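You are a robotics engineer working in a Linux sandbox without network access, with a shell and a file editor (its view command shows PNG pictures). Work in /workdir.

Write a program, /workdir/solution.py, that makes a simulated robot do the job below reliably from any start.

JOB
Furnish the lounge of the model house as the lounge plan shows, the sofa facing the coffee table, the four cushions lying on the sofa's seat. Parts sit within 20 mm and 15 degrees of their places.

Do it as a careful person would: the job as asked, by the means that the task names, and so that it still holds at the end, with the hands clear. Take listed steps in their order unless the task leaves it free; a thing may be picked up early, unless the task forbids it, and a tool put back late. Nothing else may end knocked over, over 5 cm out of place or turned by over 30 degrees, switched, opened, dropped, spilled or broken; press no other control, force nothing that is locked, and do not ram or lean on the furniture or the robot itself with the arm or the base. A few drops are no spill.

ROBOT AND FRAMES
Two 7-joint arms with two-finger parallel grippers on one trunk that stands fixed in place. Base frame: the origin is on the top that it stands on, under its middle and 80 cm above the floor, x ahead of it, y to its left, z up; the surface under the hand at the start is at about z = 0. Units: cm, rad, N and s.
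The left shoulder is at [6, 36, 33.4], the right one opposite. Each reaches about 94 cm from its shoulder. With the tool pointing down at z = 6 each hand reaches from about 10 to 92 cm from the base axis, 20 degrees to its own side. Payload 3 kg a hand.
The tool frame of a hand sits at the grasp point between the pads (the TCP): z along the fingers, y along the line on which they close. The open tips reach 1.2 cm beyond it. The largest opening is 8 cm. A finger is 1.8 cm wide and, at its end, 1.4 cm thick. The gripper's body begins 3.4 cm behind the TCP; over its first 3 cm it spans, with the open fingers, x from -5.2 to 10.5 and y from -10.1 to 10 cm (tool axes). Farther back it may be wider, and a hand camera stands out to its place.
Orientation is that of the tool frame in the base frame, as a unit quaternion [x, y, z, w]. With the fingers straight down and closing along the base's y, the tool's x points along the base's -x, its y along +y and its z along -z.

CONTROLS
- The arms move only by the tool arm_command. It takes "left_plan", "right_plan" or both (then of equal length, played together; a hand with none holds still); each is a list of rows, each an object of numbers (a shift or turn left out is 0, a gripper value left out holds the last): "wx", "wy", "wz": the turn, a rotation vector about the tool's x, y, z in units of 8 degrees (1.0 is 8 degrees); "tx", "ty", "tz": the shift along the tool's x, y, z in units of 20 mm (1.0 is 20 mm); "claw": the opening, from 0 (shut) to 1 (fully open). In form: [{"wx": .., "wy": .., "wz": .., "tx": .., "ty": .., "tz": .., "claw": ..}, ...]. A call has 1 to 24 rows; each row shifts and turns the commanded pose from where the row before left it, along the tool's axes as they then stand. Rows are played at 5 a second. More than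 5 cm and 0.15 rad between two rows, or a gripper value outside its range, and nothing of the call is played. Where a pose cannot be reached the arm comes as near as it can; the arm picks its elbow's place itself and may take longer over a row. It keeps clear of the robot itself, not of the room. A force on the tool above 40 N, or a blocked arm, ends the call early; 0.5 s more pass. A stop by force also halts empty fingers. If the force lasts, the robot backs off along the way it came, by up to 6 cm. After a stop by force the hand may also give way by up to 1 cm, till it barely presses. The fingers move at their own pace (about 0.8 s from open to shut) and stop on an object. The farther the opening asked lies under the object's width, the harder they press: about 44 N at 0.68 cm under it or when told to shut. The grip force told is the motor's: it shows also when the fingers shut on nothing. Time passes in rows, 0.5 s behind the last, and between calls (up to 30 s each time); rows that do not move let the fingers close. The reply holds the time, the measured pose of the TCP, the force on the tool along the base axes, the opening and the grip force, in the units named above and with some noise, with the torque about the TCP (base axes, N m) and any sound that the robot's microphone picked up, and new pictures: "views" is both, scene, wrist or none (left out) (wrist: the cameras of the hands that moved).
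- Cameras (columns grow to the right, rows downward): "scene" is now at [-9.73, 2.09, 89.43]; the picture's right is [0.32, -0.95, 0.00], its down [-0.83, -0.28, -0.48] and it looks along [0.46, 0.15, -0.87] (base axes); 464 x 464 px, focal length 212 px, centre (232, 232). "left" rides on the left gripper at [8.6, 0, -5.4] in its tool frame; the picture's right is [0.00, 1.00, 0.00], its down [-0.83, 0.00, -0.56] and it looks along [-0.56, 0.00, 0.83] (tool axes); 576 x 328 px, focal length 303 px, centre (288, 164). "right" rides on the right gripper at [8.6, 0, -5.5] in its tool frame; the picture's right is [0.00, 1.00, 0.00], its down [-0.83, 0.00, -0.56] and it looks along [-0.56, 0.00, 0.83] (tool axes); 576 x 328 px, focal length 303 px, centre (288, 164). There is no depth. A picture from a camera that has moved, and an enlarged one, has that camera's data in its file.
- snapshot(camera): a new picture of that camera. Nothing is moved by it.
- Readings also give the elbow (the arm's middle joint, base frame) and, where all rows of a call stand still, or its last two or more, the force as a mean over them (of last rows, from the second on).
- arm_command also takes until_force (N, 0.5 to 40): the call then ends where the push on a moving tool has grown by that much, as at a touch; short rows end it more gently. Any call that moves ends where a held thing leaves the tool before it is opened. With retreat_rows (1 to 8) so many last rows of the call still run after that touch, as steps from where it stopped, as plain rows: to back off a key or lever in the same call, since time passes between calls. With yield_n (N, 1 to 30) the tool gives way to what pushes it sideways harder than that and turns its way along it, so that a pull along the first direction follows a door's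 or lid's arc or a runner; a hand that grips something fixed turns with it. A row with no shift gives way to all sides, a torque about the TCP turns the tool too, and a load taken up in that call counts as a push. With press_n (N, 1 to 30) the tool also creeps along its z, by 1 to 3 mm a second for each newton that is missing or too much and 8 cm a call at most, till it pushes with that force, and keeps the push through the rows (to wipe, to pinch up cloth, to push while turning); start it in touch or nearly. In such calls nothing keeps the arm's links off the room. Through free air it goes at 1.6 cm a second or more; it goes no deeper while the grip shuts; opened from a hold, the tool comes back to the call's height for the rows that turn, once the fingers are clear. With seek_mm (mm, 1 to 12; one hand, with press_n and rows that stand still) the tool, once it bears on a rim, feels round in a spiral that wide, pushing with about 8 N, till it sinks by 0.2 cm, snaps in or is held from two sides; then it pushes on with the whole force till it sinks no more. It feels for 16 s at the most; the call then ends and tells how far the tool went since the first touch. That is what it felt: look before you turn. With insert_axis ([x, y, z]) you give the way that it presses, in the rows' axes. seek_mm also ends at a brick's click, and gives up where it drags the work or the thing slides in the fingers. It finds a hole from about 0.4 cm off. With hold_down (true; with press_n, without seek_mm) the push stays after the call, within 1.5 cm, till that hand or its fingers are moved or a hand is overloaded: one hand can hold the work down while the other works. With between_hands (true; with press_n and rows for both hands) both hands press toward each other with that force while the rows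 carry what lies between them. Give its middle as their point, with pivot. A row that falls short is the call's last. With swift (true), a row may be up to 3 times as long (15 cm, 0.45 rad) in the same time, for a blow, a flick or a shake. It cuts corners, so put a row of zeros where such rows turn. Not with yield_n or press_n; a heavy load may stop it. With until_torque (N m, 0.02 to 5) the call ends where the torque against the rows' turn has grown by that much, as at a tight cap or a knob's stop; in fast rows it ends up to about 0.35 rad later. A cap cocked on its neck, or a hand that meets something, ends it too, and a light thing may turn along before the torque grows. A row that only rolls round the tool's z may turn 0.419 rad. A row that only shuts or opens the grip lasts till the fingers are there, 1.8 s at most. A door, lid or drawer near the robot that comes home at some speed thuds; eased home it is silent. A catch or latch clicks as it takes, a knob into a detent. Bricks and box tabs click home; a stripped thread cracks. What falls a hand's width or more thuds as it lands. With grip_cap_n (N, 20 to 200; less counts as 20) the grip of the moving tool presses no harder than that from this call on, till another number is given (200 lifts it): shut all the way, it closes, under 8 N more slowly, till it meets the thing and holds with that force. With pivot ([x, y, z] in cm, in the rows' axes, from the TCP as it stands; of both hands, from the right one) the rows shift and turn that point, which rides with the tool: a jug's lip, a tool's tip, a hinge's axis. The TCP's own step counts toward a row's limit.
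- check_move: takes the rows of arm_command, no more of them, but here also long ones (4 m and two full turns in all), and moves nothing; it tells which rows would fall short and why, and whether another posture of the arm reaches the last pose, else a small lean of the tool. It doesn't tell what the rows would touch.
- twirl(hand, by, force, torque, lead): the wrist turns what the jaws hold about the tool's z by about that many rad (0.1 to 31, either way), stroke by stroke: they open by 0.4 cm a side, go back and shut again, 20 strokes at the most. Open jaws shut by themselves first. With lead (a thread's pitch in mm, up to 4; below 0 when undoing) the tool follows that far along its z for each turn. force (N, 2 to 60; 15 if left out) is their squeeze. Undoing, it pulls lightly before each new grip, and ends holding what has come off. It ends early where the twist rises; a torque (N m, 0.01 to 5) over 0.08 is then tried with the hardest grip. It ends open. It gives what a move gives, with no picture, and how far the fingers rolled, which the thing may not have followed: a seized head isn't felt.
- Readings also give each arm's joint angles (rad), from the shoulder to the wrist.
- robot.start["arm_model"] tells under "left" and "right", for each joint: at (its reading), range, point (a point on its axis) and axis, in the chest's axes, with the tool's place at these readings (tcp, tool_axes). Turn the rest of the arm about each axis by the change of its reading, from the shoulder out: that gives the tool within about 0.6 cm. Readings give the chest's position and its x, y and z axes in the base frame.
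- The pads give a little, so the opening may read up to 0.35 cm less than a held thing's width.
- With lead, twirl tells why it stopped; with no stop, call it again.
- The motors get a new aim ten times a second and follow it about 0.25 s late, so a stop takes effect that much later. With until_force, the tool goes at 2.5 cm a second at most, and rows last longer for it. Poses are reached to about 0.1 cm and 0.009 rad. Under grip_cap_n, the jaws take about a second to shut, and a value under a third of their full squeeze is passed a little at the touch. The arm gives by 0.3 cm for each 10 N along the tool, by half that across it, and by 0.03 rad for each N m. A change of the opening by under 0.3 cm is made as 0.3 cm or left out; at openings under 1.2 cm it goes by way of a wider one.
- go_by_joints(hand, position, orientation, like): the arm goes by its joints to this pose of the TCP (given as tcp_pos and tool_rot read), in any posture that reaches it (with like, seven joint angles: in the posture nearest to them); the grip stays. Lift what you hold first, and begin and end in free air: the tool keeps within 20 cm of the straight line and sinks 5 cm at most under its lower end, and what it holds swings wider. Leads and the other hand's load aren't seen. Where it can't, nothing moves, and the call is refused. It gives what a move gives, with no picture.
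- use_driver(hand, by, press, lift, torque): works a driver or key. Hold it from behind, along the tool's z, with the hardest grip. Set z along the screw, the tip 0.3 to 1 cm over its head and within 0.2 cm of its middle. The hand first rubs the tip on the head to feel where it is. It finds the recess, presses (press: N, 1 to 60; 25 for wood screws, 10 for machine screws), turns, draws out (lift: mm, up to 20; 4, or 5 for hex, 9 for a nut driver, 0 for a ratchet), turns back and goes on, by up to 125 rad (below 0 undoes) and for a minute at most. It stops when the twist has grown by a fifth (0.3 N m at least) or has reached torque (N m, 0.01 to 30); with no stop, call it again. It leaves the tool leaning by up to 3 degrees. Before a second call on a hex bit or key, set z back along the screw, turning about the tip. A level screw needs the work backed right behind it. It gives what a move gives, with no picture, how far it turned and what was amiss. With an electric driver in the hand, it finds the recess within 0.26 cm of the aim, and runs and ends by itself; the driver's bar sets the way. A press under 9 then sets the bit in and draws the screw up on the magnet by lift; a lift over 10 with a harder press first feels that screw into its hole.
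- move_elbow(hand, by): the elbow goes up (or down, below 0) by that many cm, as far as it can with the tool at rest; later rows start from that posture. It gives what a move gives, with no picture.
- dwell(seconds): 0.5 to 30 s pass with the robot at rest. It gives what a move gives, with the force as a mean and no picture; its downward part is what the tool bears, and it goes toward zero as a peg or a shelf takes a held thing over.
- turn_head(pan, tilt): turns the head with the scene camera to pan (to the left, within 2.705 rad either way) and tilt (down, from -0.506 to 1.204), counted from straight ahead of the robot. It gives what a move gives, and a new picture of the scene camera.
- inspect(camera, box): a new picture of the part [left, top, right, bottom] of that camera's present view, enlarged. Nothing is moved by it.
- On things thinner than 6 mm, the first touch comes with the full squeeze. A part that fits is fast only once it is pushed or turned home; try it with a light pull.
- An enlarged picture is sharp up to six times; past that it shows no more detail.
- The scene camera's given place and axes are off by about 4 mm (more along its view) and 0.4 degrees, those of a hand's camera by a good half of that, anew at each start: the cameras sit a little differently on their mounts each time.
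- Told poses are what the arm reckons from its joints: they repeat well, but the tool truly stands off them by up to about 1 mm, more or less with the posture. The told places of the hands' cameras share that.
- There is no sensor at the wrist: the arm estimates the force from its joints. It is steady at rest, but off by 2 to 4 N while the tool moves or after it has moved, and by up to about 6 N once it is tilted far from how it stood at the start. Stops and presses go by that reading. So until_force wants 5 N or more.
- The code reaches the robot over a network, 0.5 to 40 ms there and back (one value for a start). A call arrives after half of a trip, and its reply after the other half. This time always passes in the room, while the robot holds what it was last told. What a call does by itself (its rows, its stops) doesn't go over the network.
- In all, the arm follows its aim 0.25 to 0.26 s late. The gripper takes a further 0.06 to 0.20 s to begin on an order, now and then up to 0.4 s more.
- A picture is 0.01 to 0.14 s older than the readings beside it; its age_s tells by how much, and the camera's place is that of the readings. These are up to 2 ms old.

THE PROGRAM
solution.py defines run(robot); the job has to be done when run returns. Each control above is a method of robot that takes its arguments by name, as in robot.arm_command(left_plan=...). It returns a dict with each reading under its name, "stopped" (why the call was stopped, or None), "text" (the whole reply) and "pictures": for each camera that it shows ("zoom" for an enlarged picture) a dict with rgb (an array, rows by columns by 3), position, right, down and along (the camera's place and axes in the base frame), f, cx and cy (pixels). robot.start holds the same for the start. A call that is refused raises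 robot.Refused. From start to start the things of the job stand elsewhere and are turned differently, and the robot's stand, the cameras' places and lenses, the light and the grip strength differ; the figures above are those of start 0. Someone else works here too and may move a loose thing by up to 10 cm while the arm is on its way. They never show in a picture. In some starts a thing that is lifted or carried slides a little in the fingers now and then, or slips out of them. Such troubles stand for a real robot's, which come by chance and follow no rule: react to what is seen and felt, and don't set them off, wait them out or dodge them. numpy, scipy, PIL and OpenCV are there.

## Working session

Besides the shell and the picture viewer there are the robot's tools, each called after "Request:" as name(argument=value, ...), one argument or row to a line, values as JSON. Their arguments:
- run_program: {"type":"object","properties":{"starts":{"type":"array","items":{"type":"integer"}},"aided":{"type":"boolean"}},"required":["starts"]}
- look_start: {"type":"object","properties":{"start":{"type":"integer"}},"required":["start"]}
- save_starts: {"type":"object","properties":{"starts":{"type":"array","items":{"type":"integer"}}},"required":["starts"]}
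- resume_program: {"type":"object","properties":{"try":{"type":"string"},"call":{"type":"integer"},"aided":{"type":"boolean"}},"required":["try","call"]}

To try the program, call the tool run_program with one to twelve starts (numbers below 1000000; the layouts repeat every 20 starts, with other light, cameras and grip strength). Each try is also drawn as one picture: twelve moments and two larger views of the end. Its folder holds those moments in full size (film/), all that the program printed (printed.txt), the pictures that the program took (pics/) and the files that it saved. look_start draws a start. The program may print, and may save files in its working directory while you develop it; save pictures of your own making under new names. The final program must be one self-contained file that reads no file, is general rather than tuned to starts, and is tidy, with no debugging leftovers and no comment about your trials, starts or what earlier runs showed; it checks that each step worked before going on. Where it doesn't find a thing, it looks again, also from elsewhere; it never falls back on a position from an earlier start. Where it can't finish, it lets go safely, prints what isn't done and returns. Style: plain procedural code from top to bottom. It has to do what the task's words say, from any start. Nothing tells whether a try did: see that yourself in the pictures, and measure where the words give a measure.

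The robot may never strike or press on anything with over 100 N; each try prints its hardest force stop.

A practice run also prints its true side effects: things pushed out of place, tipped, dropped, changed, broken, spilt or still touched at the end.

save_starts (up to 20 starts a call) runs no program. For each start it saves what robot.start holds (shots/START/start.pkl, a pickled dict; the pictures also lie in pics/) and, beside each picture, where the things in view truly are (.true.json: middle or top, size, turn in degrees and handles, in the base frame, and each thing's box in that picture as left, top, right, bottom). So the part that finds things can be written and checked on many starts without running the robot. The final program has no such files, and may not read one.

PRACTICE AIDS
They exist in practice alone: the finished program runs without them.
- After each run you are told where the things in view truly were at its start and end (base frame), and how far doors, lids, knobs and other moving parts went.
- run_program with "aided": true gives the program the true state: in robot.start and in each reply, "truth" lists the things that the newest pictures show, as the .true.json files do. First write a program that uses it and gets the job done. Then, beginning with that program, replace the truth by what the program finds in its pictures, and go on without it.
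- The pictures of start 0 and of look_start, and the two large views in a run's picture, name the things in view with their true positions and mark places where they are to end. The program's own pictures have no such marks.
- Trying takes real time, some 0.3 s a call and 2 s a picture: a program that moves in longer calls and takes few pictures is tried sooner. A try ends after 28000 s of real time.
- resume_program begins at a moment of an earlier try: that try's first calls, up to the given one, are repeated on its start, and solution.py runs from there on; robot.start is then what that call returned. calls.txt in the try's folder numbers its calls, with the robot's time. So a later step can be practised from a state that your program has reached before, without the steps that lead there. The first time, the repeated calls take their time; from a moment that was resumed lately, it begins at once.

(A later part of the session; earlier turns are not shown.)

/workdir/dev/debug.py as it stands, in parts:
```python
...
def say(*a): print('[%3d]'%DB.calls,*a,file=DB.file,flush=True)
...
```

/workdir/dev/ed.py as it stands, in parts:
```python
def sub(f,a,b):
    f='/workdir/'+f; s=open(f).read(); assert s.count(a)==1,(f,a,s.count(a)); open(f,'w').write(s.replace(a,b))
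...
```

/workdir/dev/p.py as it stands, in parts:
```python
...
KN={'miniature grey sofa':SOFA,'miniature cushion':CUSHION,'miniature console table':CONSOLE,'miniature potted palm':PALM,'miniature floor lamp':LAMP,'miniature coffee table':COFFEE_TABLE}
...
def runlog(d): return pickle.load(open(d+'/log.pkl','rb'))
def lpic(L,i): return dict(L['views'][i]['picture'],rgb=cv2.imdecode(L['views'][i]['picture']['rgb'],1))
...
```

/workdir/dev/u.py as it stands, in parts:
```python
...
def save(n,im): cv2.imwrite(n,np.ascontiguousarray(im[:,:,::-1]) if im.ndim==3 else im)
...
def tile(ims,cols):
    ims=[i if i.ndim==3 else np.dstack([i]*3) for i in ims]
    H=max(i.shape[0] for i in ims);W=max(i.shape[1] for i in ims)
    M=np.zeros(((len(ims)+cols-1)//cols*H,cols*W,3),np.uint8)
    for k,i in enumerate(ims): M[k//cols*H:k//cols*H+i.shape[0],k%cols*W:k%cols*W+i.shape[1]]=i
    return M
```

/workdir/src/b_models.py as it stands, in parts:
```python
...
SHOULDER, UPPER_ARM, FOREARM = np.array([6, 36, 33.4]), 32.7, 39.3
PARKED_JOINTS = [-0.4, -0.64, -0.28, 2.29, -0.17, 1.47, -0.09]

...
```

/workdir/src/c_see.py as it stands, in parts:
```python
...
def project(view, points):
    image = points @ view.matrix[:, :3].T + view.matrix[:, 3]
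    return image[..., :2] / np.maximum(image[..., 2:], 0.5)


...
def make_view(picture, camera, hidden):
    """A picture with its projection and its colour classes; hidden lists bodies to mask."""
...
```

```bash
cd /workdir && cat dev/debug.py dev/inject.py dev/build.sh dev/short.sh dev/ed.py dev/p.py dev/replan.py; ls runs | tail -30; ls dev
```

```text
# ======== debug wrapper (practice only)
import pickle, time, functools
KN={'miniature grey sofa':SOFA,'miniature cushion':CUSHION,'miniature console table':CONSOLE,'miniature potted palm':PALM,'miniature floor lamp':LAMP,'miniature coffee table':COFFEE_TABLE}
LOG=[]; DB=SimpleNamespace(truth=[],calls=0,t0=time.time(),file=None,tag='',n=0,all={})
def say(*a): print('[%3d]'%DB.calls,*a,file=DB.file,flush=True)
def r2(v,n=2): return np.round(np.asarray(v,float),n).tolist()
class Proxy:
    def __init__(s,r): s.r=r; s.start=r.start; s.Refused=r.Refused
    def __getattr__(s,n):
        def f(**k):
            DB.calls+=1; out=getattr(s.r,n)(**k)
            if n in('snapshot','inspect'): DB.truth=out.get('truth') or []
            if out.get('stopped'): say('   STOP',n,out['stopped'],'w',[out.get(h+'_gripper_width') for h in SIDE])
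            snd=[l for l in out['text'].split('\n') if 'sound' in l or 'heard' in l]
            if snd: say('   SOUND',snd)
            if n=='check_move' and 'short' in out['text']: say('   CHECK',list(k)[0],len(list(k.values())[0]),'rows',out['text'][out['text'].find('('):][:110])
            if n=='go_by_joints' and abs(np.subtract(state.readings[k['hand']+'_joint angles'],k['like'])).max()>.9: say('   BYJOINTS',k['hand'],state.readings[k['hand']+'_tcp_pos'],state.readings[k['hand']+'_joint angles'])
            return out
        return f
def terr(kind,P):
    if P is None: return 'none'
    c=[t for t in DB.truth if KN.get(t['name']) is kind]
    if not c: return 'at %s (no truth)'%r2(P[:3,3],1)
    t=min(c,key=lambda t:np.linalg.norm(np.array(t['centre'])-P[:3,3]))
    return 'err %s yaw %.0f lean %.0f/%s'%(','.join('%.2f'%x for x in place(P,[(0,0,t['size'][2]/2)])[0]-t['centre']),wrap(yaw_of(P)-t['yaw']-90,360/kind.symmetry),lean_of(P),t['tilt'])
def hook(name,after,before=None):
    f=globals()[name]
    def g(*a,**k):
        if before: before(*a,**k)
        out=f(*a,**k)
        try: after(out,*a,**k)
        except Exception as e: say('DEBUGERR',name,repr(e))
        return out
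    globals()[name]=g
def _mv(out,picture,camera,hidden):
    p=dict(picture); p['rgb']=cv2.imencode('.png',p['rgb'])[1]; out.id=len(LOG)
    LOG.append(dict(picture=p,shift=camera.shift,hidden=hidden,truth=DB.truth,call=DB.calls,readings={k:v for k,v in state.readings.items() if k not in('pictures','truth')},tag=DB.tag))
hook('make_view',_mv)
EV=[]
def tag(t): return lambda *a,**k: setattr(DB,'tag',t+' '+' '.join(x.name for x in a if hasattr(x,'name')))
hook('calibrate',lambda o,h: say('calib',h,r2(state.cameras[h].shift),state.cameras[h].sure),tag('calib'))
hook('fix_house',lambda _,o: say('house',r2(o[:3,3]),r2(yaw_of(o))))
hook('scan',lambda o,t,zoom=1,yaw=0,slant=0:(say(' scan',r2(t,1),round(zoom,1),yaw,'views',[v.id for v in o]),EV.append(('scan',[v.id for v in o],t,zoom,state.clutter.astype(np.float32)))),tag('scan'))
def _se(o,kind,views,spots,count,hd):
    nm=[k for k,v in KN.items() if v is kind][0][10:]
    if o and o[0][1]>kind.least-.06 or len(spots)<2000: say('   search'+' PERCHED'*bool(hd>0),nm,'; '.join('%.2f %s'%(s,terr(kind,p))+(' tint %.2f'%blueness(p,views) if kind is CUSHION else '') if i<count and s>kind.least-.06 else '%.2f'%s for i,(p,s) in enumerate([x for x in o if kind is not CUSHION or len(spots)<2000 or lean_of(x[0])<45][:count+1])))
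hook('search',_se)
def _rf(o,*a,**k): DB.last=o
hook('refine',_rf)
hook('glance',lambda o,h,part,e:(say('  glance',part.name,'#%d'%(len(LOG)-1),'%.2f'%DB.last[1],terr(part.kind,DB.last[0]),'' if o is not None else 'REJECTED'),EV.append(('glance',len(LOG)-1,part.name,e))),tag('glance'))
DB.pm=[]
hook('plan_moves',lambda o,*a,**k: DB.pm.append(min(m.cost for m in o) if o else 999))
def _pm(o,part,limit):
    o=o and (o.hand+' ASKEW'*bool(abs(o.cost-DB.pm[-1])<1e-6 and part.kind.span),o.grasp,o.release)
    say(' plan',part.name,'direct/via',r2(DB.pm[-3 if part.kind.span else -2:],1),*((o[0],'pick',r2(o[1][:3,3],1),'yaw %.0f lean %.0f'%(yaw_of(o[1]),180-lean_of(o[1])),'drop',r2(o[2][:3,3],1),'yaw %.0f lean %.0f'%(yaw_of(o[2]),180-lean_of(o[2]))) if o else ['NONE']))
hook('choose_move',_pm)
hook('follow',lambda o,h,poses,*a,**k: o or state.readings['stopped'] or say('   FELL SHORT',h,r2(tool(h)[:3,3],1),'of',r2(poses[-1][:3,3],1),'elbows',state.readings['left_elbow'],state.readings['right_elbow'],'q',state.readings[h+'_joint angles'],[l for l in state.readings['text'].split('\n') if 'short' in l or 'reach' in l]))
hook('lower',lambda o,h,t: say('  lower stop %.2f'%o,'F',state.readings[h+'_contact_force']))
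hook('pick',lambda o,part,h,*a: say('  pick','ok' if o is not None else 'FAILED','w',opening(h)))
hook('park',lambda o,h: abs(np.subtract(state.readings[h+'_joint angles'],PARKED_JOINTS)).max()>.1 and say('  PARKED ODD',h,state.readings[h+'_joint angles']))
hook('carry',lambda o,part,h,*a: say('  carry',o,'w',opening(h),'at',r2(tool(h)[:3,3],1)))
hook('make_move',lambda o,part,*a: say('MOVED',part.name,in_place(part),'t=%.0f clock %.0f'%(time.time()-DB.t0,state.readings['clock'])))
_run=run
def run(robot):
    DB.file=open('log.txt','w')
    try:
        _run(Proxy(robot))
    finally:
        pickle.dump(dict(views=LOG,events=EV,house=getattr(state,'house',None)),open('log.pkl','wb'))
        say('END t=%.0f cpu=%.0f'%(time.time()-DB.t0,time.process_time()))

# ======== practice only: drop parts on the way
_carry=carry; DROP={'lamp','sofa','back grey cushion','front blue cushion','console','palm','coffee table'}
def carry(part,hand,hold,target):
    if part.name not in DROP: return _carry(part,hand,hold,target)
    DROP.remove(part.name); rng=np.random.default_rng(int(abs(tool(hand)[0,3]*100)))
    path=route(hand,tool(hand),target@hold,part,hold); rise(hand,1.2,.5)
    k=max(2,int(len(path)*rng.uniform(.1,.95))); follow(hand,path[:k-1],2.0)
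    rows=[r for r,_ in rows_along(tool(hand),path[k-1:k+2],1.0,2.3)][:4]
    for r in rows: r['claw']=min(1,(part.kind.width+.8)/8)
    state.readings=state.robot.arm_command(**{hand+'_plan':rows}); set_jaws(hand,0)
    say('  INJECTED DROP',part.name,'at',r2(tool(hand)[:3,3],1),'w',opening(hand))
    return False
#!/bin/bash
cd /workdir; cat src/*.py > solution.py
[ -n "$1" ] && cat dev/debug.py >> solution.py
python3 -m py_compile solution.py && wc -l solution.py
#!/bin/bash
# only what went wrong in a run
grep -a "STOP\|FAILED\|REJECTED\|NONE\|SOUND\|FELL\|BYJOINTS\|CHECK\|MOVED.*False\|carry False\|END" $1/log.txt | grep -v "as much as was asked" | sed 's/ the commanded pose.*//; s/arm_command stopped in //' | cut -c1-${W:-150} | head -${N:-25}
def sub(f,a,b):
    f='/workdir/'+f; s=open(f).read(); assert s.count(a)==1,(f,a,s.count(a)); open(f,'w').write(s.replace(a,b))
def between(f,a,b,new):
    f='/workdir/'+f; s=open(f).read(); i=s.index(a); j=s.index(b,i) if b else len(s); open(f,'w').write(s[:i]+new+s[j:])
A,B,C,D,M,F,G=['src/'+n+'.py' for n in 'a_base b_models c_see d_map e_move f_look g_work'.split()]
import sys,time; sys.path.insert(0,'dev')
from u import *
for f in sorted(glob.glob('src/*.py')): exec(compile(open(f).read(),f,'exec'))
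state.random=np.random.default_rng(0)
MOUNT=np.eye(4); MOUNT[:3,:3]=np.array([[0,1,0],[-.8277,0,-.5612],[-.5612,0,.8277]]).T; MOUNT[:3,3]=[8.6,0,-5.47]
def tool_of(c):
    T=np.eye(4); T[:3,:3]=np.array([c['right'],c['down'],c['along']]).T; T[:3,3]=c['position']; return T@np.linalg.inv(MOUNT)
def fing(c,w=8): return [place(tool_of(c),corners(np.add(b,(-.1,.1)*3))) for b in finger_solids(w)]
def draw(im,v,model,T,sc=1):
    for col,w,S in model:
        for p in project(v,place(T,S[:,:3])):
            cv2.circle(im,tuple(np.int32(((p+.5)*sc-.5)*16)),16,(255,0,255) if col is None else (0,255,255) if w>0 else (0,0,255),-1,cv2.LINE_AA,4)
KN={'miniature grey sofa':SOFA,'miniature cushion':CUSHION,'miniature console table':CONSOLE,'miniature potted palm':PALM,'miniature floor lamp':LAMP,'miniature coffee table':COFFEE_TABLE}
KK=dict(sofa=SOFA,cushion=CUSHION,console=CONSOLE,palm=PALM,lamp=LAMP,coffee=COFFEE_TABLE)
def tpose(t): return pose([t['centre'][0],t['centre'][1],t['centre'][2]-t['size'][2]/2],t['yaw']+90)
def views_of(s,names):
    D=data(s); F=pickle.load(open('dev/fc.pkl','rb'))
    return [make_view(D[n][0],F[s],fing(D[n][0])) for n in names.split()]
def runlog(d): return pickle.load(open(d+'/log.pkl','rb'))
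def lpic(L,i): return dict(L['views'][i]['picture'],rgb=cv2.imdecode(L['views'][i]['picture']['rgb'],1))
def lhand(L,i):
    e=L['views'][i]; return min(SIDE,key=lambda h:np.linalg.norm(np.subtract(e['readings'][h+'_tcp_pos'],e['picture']['position'])))
def lview(L,i):
    e=L['views'][i]
    if 'gains' not in L: L['gains']={lhand(L,k):white_balance(lpic(L,k)) for k in (0,1)}
    return make_view(lpic(L,i),SimpleNamespace(shift=e['shift'],gains=L['gains'][lhand(L,i)]),e['hidden'])
def ltruth(L,ids):
    T=[]
    for i in ids[::-1]:
        for t in L['views'][i]['truth']:
            if 'size' in t and not any(t['name']==o['name'] and np.linalg.norm(np.subtract(t['centre'],o['centre']))<0.4 for o in T): T.append(t)
    return T
def terr(kind,P,truth):
    c=[t for t in truth if KN.get(t['name']) is kind]
    if not c: return None
    t=min(c,key=lambda t:np.linalg.norm(np.array(t['centre'])-P[:3,3]))
    return np.array([*(place(P,[(0,0,t['size'][2]/2)])[0]-t['centre']),wrap(yaw_of(P)-t['yaw']-90,360/kind.symmetry),lean_of(P),t['tilt']])
# rebuild a planning state from a run's log: at(run, view)
exec(open('dev/p.py').read())
def at(r,i,names=None):
    L=runlog(r); state.readings={}
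    for h in SIDE:
        P=parking(h); state.readings[h+'_tcp_pos']=P[:3,3]; state.readings[h+'_tool_rot']=Rotation.from_matrix(P[:3,:3]).as_quat()
    state.parts = {name: SimpleNamespace(name=name, kind=kind, spot=np.array(spot), base=base, nudge=nudge, pose=None,last_seen=None, failed=[], mistaken=[]) for name, kind, spot, base, nudge in PLAN}
    fix_house(L['house']); e=[e for e in L['events'] if e[0]=='scan' and e[1] and e[1][0]<=i][-1]; state.clutter=e[4].astype(float); T=[]
    for k in range(i,-1,-1):
        for t in L['views'][k]['truth']:
            if t['name'] in KN and 'size' in t:
                same=[o for o in T if o['name']==t['name']]
                if len(same)<(4 if 'cushion' in t['name'] else 1) and all(np.linalg.norm(np.subtract(o['centre'],t['centre']))>1 for o in same): T.append(t)
    pairs=sorted(((np.linalg.norm(t['centre'][:2]-place(state.house,[p.spot])[0,:2]),j,p.name) for j,t in enumerate(T) for p in state.parts.values() if KN[t['name']] is p.kind))
    used=set()
    for d,j,n in pairs:
        p=state.parts[n]; t=T[j]
        if j not in used and p.pose is None: used.add(j); note(p,tpose(t))
    return L
reachable=lambda *a: True; make_way=lambda h: None
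_pm=plan_moves; PM=[]
def plan_moves(*a,**k): o=_pm(*a,**k); PM.append(round(float(min([m.cost for m in o]+[999])),1)); return o
def tell(p,limit=90):
    m=choose_move(p,limit); o=m and (m.hand,m.grasp,m.release); print(p.name,np.round(p.pose[:3,3],1),PM[-3:],o and (o[0],o[1][:3,3].round(1),round(float(yaw_of(o[1]))),round(180-float(lean_of(o[1]))),o[2][:3,3].round(1),round(float(yaw_of(o[2]))),round(180-float(lean_of(o[2])))))
    return o
028_start23
028_start38
028_start46
029_start58
029_start66
030_start100
030_start102
030_start114
030_start115
030_start116
030_start121
031_start104
031_start105
031_start108
031_start112
031_start113
031_start114
032_start130
033_start120
033_start123
033_start126
033_start127
033_start129
033_start131
033_start135
033_start136
033_start137
033_start138
033_start139
033_start141
arm.py
arm2.py
arm3.py
ba.pkl
ba.py
brief.sh
build.sh
cmap.py
col2.py
col3.pkl
col3.py
cols.py
crops.py
debug.py
e1.py
ed.py
exp_palm.py
exp_palm2.py
fc.pkl
final.py
fitbody.py
h.pkl
h.py
h2.py
h3.py
hand.py
handpic.py
inject.py
jumps.py
lib0.py
lib1.py
mont.py
p.py
palmfit.py
plan.py
plantest.py
replan.py
short.sh
show.py
src_v1
src_v2
src_v3
src_v4
src_v5
src_v6
src_v7
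story.sh
sweep.py
t1.py
t2.py
topple.py
trace.py
u.py
up.py
vase.py
vase2.py
vase3.py
```

```bash
cd /workdir && python3 - <<'E'
exec(open('dev/ed.py').read())
sub(B,"PARKED_JOINTS = [-0.4, -0.64, -0.28, 2.29, -0.17, 1.47, -0.09]","PARKED_JOINTS = [-0.35, -0.54, -0.28, 1.87, -0.15, 1.78, -0.09]")
sub('dev/debug.py',"say('END t=%.0f cpu=%.0f'%(time.time()-DB.t0,time.process_time()))","import resource; say('END t=%.0f cpu=%.0f rss=%d'%(time.time()-DB.t0,time.process_time(),resource.getrusage(0).ru_maxrss/1024))")
E
cat dev/show.py; N=30 dev/short.sh runs/033_start123; grep -a -n "^\[3[23]" runs/033_start123/log.txt | cut -c1-200 | head -30
```

```text
# dev/show.py 15/12#69 ... : white-balanced pictures
exec(open('dev/p.py').read())
ims=[]; C={}
for a in sys.argv[2:]:
    r,i=a.split('#'); r='runs/%03d_start%s'%(int(r.split('/')[0]),r.split('/')[1]); L=C.setdefault(r,None) or runlog(r); C[r]=L; i=int(i)
    lview(L,i); im=np.uint8(np.clip(lpic(L,i)['rgb']*L['gains'][lhand(L,i)],0,255)); im=cv2.resize(im,(576,328)).copy(); cv2.putText(im,a,(4,14),0,.5,(0,0,255),1); ims.append(im)
save('v/a.png',tile(ims,int(sys.argv[1])))
[ 97]    BYJOINTS left [32.07, 61.97, 47.02] [-1.351, -0.679, 0.414, 2.288, 0.253, 1.487, -0.524]
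[204]  plan back blue cushion direct/via [16.4, 11.7, 16.7] NONE
[238] MOVED back grey cushion False t=1955 clock 504
[326]    STOP row 18 (left hand): the held thing left the tool;
[326]   carry False w 0.1 at [39.0, 44.6, 8.0]
[331] MOVED front blue cushion False t=2115 clock 677
[341]  plan front blue cushion direct/via [128.3, 132.0, 137.0] NONE
[388]    STOP go_by_joints stopped (left hand): the arm was blocked (hand on something outside);
[388]    BYJOINTS left [32.02, 61.93, 46.96] [1.599, 0.735, -2.602, 2.276, 0.347, 1.532, -0.613]
[389]    CHECK left_plan 16 rows (row 8: the arm would meet the robot's body; short by 1.0 cm and 0.035 rad; another posture of the arm reaches
[402]    BYJOINTS left [31.81, 62.19, 46.89] [1.581, 0.738, -2.601, 2.279, 0.36, 1.531, -0.627]
[423] MOVED back blue cushion False t=2275 clock 846
[1110] END t=3055 cpu=310
111:[322]   lower stop 0.07 F [-0.6, -0.4, 0.5]
112:[323]   pick ok w 1.92
113:[326]    STOP arm_command stopped in row 18 (left hand): the held thing left the tool; the commanded pose is now the measured one w [0.1, 7.97]
114:[326]   carry False w 0.1 at [39.0, 44.6, 8.0]
115:[331] MOVED front blue cushion False t=2115 clock 677
```

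```bash
cd /workdir && python3 dev/show.py 2 33/136#45 33/136#46 33/136#47 33/136#48 && grep -a "^\[1[5-9]" runs/033_start136/log.txt | cut -c1-180 | head -30
```

```text
[150]  scan [36.5, -15.0, 3.7] 1.4 0 views [36, 37, 38, 39]
[150]    search console table 0.94 err -0.07,0.06,-0.05 yaw -0 lean 0/0; 0.42
[151]  plan console direct/via [2.5, 5.2] right pick [37.5, -14.9, 3.6] yaw -179 lean 0 drop [45.0, 9.5, 4.8] yaw -180 lean 0
[155]   glance console #40 0.89 err 0.13,-0.16,-0.05 yaw 0 lean 0/0 
[160]   lower stop -0.04 F [0.6, 0.6, 0.4]
[166]   pick FAILED w 7.95
[166] MOVED console False t=1817 clock 378
[177]  scan [36.7, -15.2, 3.7] 1.4 0 views [41, 42, 43, 44]
[177]    search console table 0.36; 0.36
[177]    search PERCHED console table 0.38; 0.37
[187]  scan [36.7, -15.2, 3.7] 1 0 views [45, 46, 47, 48]
[197]  scan [36.7, -15.2, 3.7] 1 90 views [49, 50, 51, 52]
```

View /workdir/v/a.png

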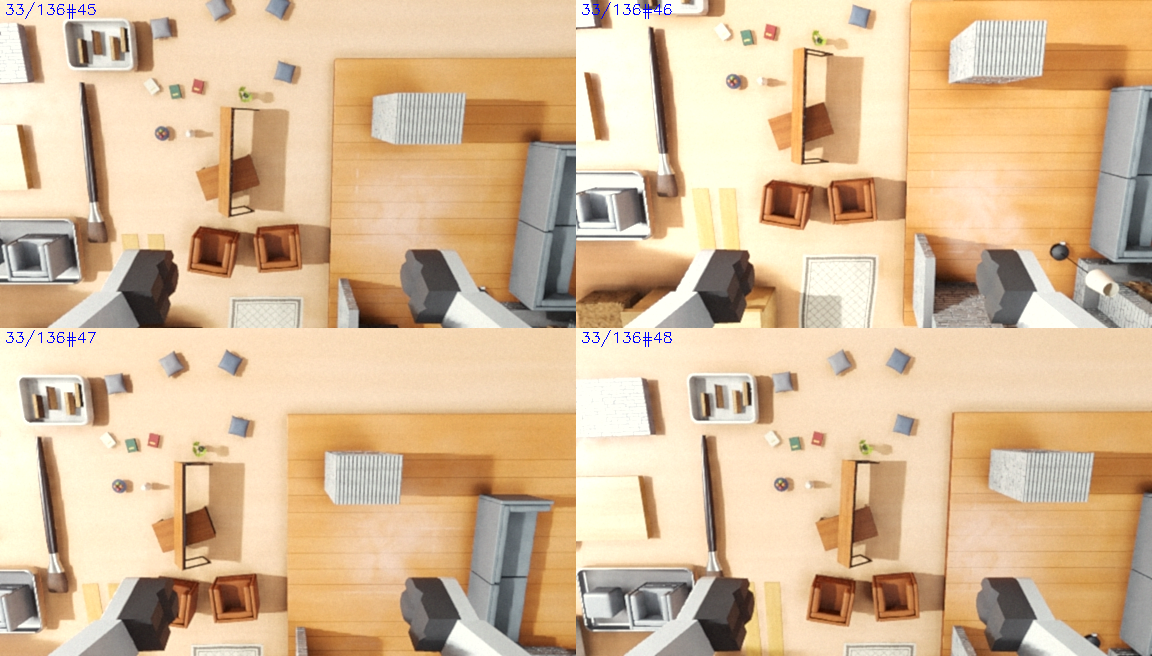

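```bash
cd /workdir && python3 - <<'E'
exec(open('dev/p.py').read())
L=runlog('runs/033_start136')
for i in (40,41,45):
    for t in L['views'][i]['truth']:
        if t['name'] in KN and 'cushion' not in t['name']: print(i,{k:v for k,v in t.items() if k not in('box',)})
E
grep -a -i "someone\|moved\|other" runs/033_start136/printed.txt | head; ls runs/033_start136; grep -a -n "" runs/033_start136/calls.txt | sed -n 150,168p | cut -c1-200
```

```text
40 {'name': 'miniature grey sofa', 'centre': [44.1, 15.9, 3.2], 'size': [5.8, 19.4, 3.9], 'yaw': -90.0, 'tilt': 0, 'foot_top_z': [1.2, 5.2]}
40 {'name': 'miniature console table', 'centre': [36.6, -15.0, 1.9], 'size': [2.4, 12.4, 3.7], 'yaw': -89.0, 'tilt': 0, 'foot_top_z': [0.0, 3.7]}
40 {'name': 'miniature potted palm', 'centre': [29.0, -20.3, 1.1], 'size': [2.1, 1.7, 2.1], 'yaw': 49.0, 'tilt': 0, 'foot_top_z': [0.0, 2.1]}
40 {'name': 'miniature floor lamp', 'centre': [54.3, 9.2, 5.4], 'size': [2.2, 2.2, 8.3], 'yaw': -90.0, 'tilt': 0, 'foot_top_z': [1.2, 9.5]}
40 {'name': 'miniature coffee table', 'centre': [38.7, -22.5, 1.1], 'size': [3.8, 6.8, 2.1], 'yaw': 17.0, 'tilt': 0, 'foot_top_z': [0.0, 2.1]}
41 {'name': 'miniature grey sofa', 'centre': [44.1, 15.9, 3.2], 'size': [5.8, 19.4, 3.9], 'yaw': -90.0, 'tilt': 0, 'foot_top_z': [1.2, 5.2]}
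41 {'name': 'miniature console table', 'centre': [36.6, -21.1, 2.1], 'size': [2.4, 12.4, 3.7], 'yaw': -94.0, 'tilt': 49, 'foot_top_z': [0.0, 4.2]}
41 {'name': 'miniature potted palm', 'centre': [29.0, -20.3, 1.1], 'size': [2.1, 1.7, 2.1], 'yaw': 49.0, 'tilt': 0, 'foot_top_z': [0.0, 2.1]}
41 {'name': 'miniature floor lamp', 'centre': [54.3, 9.2, 5.4], 'size': [2.2, 2.2, 8.3], 'yaw': -90.0, 'tilt': 0, 'foot_top_z': [1.2, 9.5]}
41 {'name': 'miniature coffee table', 'centre': [38.7, -22.5, 1.1], 'size': [3.8, 6.8, 2.1], 'yaw': 17.0, 'tilt': 0, 'foot_top_z': [0.0, 2.1]}
45 {'name': 'miniature grey sofa', 'centre': [44.1, 15.9, 3.2], 'size': [5.8, 19.4, 3.9], 'yaw': -90.0, 'tilt': 0, 'foot_top_z': [1.2, 5.2]}
45 {'name': 'miniature console table', 'centre': [36.6, -21.1, 2.1], 'size': [2.4, 12.4, 3.7], 'yaw': -94.0, 'tilt': 49, 'foot_top_z': [0.0, 4.2]}
45 {'name': 'miniature potted palm', 'centre': [29.0, -20.3, 1.1], 'size': [2.1, 1.7, 2.1], 'yaw': 49.0, 'tilt': 0, 'foot_top_z': [0.0, 2.1]}
45 {'name': 'miniature floor lamp', 'centre': [54.3, 9.2, 5.4], 'size': [2.2, 2.2, 8.3], 'yaw': -90.0, 'tilt': 0, 'foot_top_z': [1.2, 9.5]}
45 {'name': 'miniature coffee table', 'centre': [38.7, -22.5, 1.1], 'size': [3.8, 6.8, 2.1], 'yaw': 17.0, 'tilt': 0, 'foot_top_z': [0.0, 2.1]}
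calls.txt
film
film.png
log.pkl
log.txt
pics
printed.txt
solution.py
150:150 340.3 s inspect
151:151 343.1 s check_move
152:152 343.4 s check_move
153:153 348.9 s arm_command
154:154 353.0 s arm_command
155:155 353.2 s snapshot
156:156 357.2 s arm_command
157:157 358.1 s arm_command
158:158 363.6 s arm_command
159:159 366.5 s arm_command
160:160 369.4 s arm_command
161:161 371.5 s arm_command
162:162 372.8 s arm_command
163:163 374.3 s arm_command
164:164 375.8 s arm_command
165:165 376.7 s arm_command
166:166 378.2 s arm_command
167:167 378.6 s check_move
168:168 384.1 s arm_command
```

```bash
cd /workdir && python3 - <<'E'
exec(open('dev/p.py').read())
import os
for r in sorted(glob.glob('runs/0[123]*')):
    if not os.path.exists(r+'/log.pkl'): continue
    try: L=runlog(r)
    except Exception as e: continue
    if not isinstance(L,dict) or 'views' not in L: continue
    seen={}
    for i,v in enumerate(L['views']):
        for t in v['truth']:
            if t['name'] in KN and t.get('tilt',0)>20 and ('table' in t['name'] or 'sofa' in t['name']): seen.setdefault((t['name'],t['tilt'],tuple(t['centre']),t['yaw']),[]).append(i)
    for k,v in seen.items(): print(r,k,v[:16],len(v))
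E
cat dev/topple.py | head -50; python3 dev/show.py 2 33/136#41 33/136#42 33/136#43 33/136#44
```

```text
runs/016_start3 ('miniature console table', 180, (35.9, 7.8, 1.9), 102.0) [28, 29, 30, 31, 32, 33, 34, 35, 36, 37, 38, 39, 40, 41, 42, 43] 24
runs/016_start5 ('miniature console table', 180, (33.4, -7.6, 3.1), 91.0) [28, 29, 30, 31, 32, 33, 34, 35, 36, 37, 38, 39, 40, 41, 42, 43] 24
runs/033_start136 ('miniature console table', 49, (36.6, -21.1, 2.1), -94.0) [41, 42, 43, 44, 45, 46, 47, 48, 49, 50, 51, 52, 53, 54, 55, 56] 348
def survey(yaw):
    T={}
    for target in place(state.house, [(4, -49, 0), (-8,-49,0), (-20, -49, 0)]):
        scan(target)
        for e in LOG[-4:]:
            for t in e['truth']:
                if 'size' in t and t['name']!='model house': T[t['name'],tuple(np.round(t['centre']))]=t
    DB.T=list(T.values())
def furnish():
    pts=np.vstack([place(pose(t['centre'],t['yaw']),fill([(-t['size'][0]/2,t['size'][0]/2,-t['size'][1]/2,t['size'][1]/2,0,0)],.5)) for t in DB.T]+[place(state.house,fill([(-20,20,-36,-30,0,0)],.5))])
    for name,z,L,rad,push in (('miniature floor lamp',7.6,10,1.1,4.5),('miniature console table',4.3,5,1.2,3.4),('miniature potted palm',2.7,3,1.0,1.8)):
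        t=[t for t in DB.T if t['name']==name][0]; c=np.array([*t['centre'][:2],0]); 
        angs=np.array([t['yaw'],t['yaw']+180]) if 'console' in name else np.arange(0,360,15)
        own=inside(pts*(1,1,0),pose(c,t['yaw']),[(-t['size'][0]/2,t['size'][0]/2,-t['size'][1]/2,t['size'][1]/2,-1,1)],.1)
        tree=cKDTree(pts[~own][:,:2])
        wide=6 if 'console' in name else 0.5
        a=max(angs,key=lambda a:min(tree.query(place(pose(c,a),fill([(2,L,-wide,wide,0,0)],.5))[:,:2])[0].min(),4)+.3*min(tree.query(place(pose(c,a),[(-rad-1.5,0,0)])[:,:2])[0].min(),3))
        opts=[(strain(h,P[None])[0],h,P) for h in SIDE for k in (0,180) for P in [pose(place(pose(c,a),[(-rad-1.4,0,z)])[0],a+k)@DOWN]]
        _,h,P=min(opts,key=lambda o:o[0]); make_way(h); glide(h,raised(P,10)); set_jaws(h,0); follow(h,[raised(P,10),P],1.0,until_force=9)
        d=place(pose(yaw=a),[(1,0,0)])[0]
        follow(h,[pose(d*(push+.5))@P],0.5,until_force=10); rise(h,14); set_jaws(h,8)
        m=c+d*L/2
        scan(m,1,0); scan(m,2,0); scan(m,2,60,25)
        say(name,[(t['centre'],t['tilt'],t['yaw']) for t in DB.truth if t['name']==name])
    h='left'; make_way(h)
    if DB.tips:
      for pitch in (0,12,24,36,48,-24,-40):
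        P=pose(place(state.house,[(-8,-15,FLOOR+2.6)])[0],0,pitch)@DOWN
        glide(h,raised(P,3)); set_jaws(h,2.9); follow(h,[P],1); follow(h,[raised(P,-1.6)],0.08,until_force=6)
        say('tip',pitch,'z',r2(tool(h)[2,3]-FLOOR),'model %.2f'%(1.2*np.cos(np.radians(pitch))+.9*abs(np.sin(np.radians(pitch)))),state.readings[h+'_contact_force']); rise(h,4)
DB.tips=True
```

View /workdir/v/a.png

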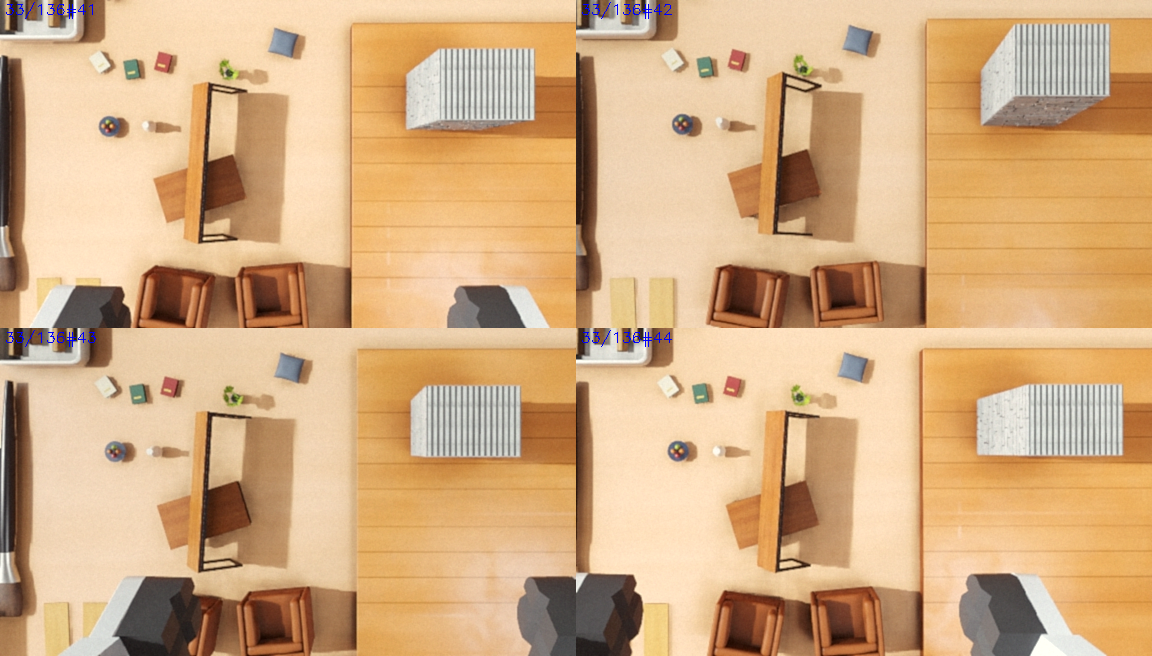

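```bash
cd /workdir && python3 - <<'E'
exec(open('dev/p.py').read())
ims=[]
for r,ids in (('runs/016_start3',(28,32,33,36)),('runs/016_start5',(28,32,33,36)),('runs/033_start136',(41,42,43,49))):
    L=runlog(r)
    for i in ids:
        p=lpic(L,i); t=[t for t in L['views'][i]['truth'] if 'console' in t['name']][0]
        v=make_view(p,SimpleNamespace(shift=np.zeros(3),gains=np.ones(3)),[])
        c=project(v,np.array([t['centre']]))[0]; s=v.f/np.linalg.norm(v.eye-t['centre'])*8
        im=cv2.warpAffine(p['rgb'],np.array([[150/s,0,150-c[0]*150/s],[0,150/s,150-c[1]*150/s]]),(300,300),flags=cv2.INTER_CUBIC); ims.append(im)
save('v/a.png',tile(ims,4))
E
```

```text
(no output)
```

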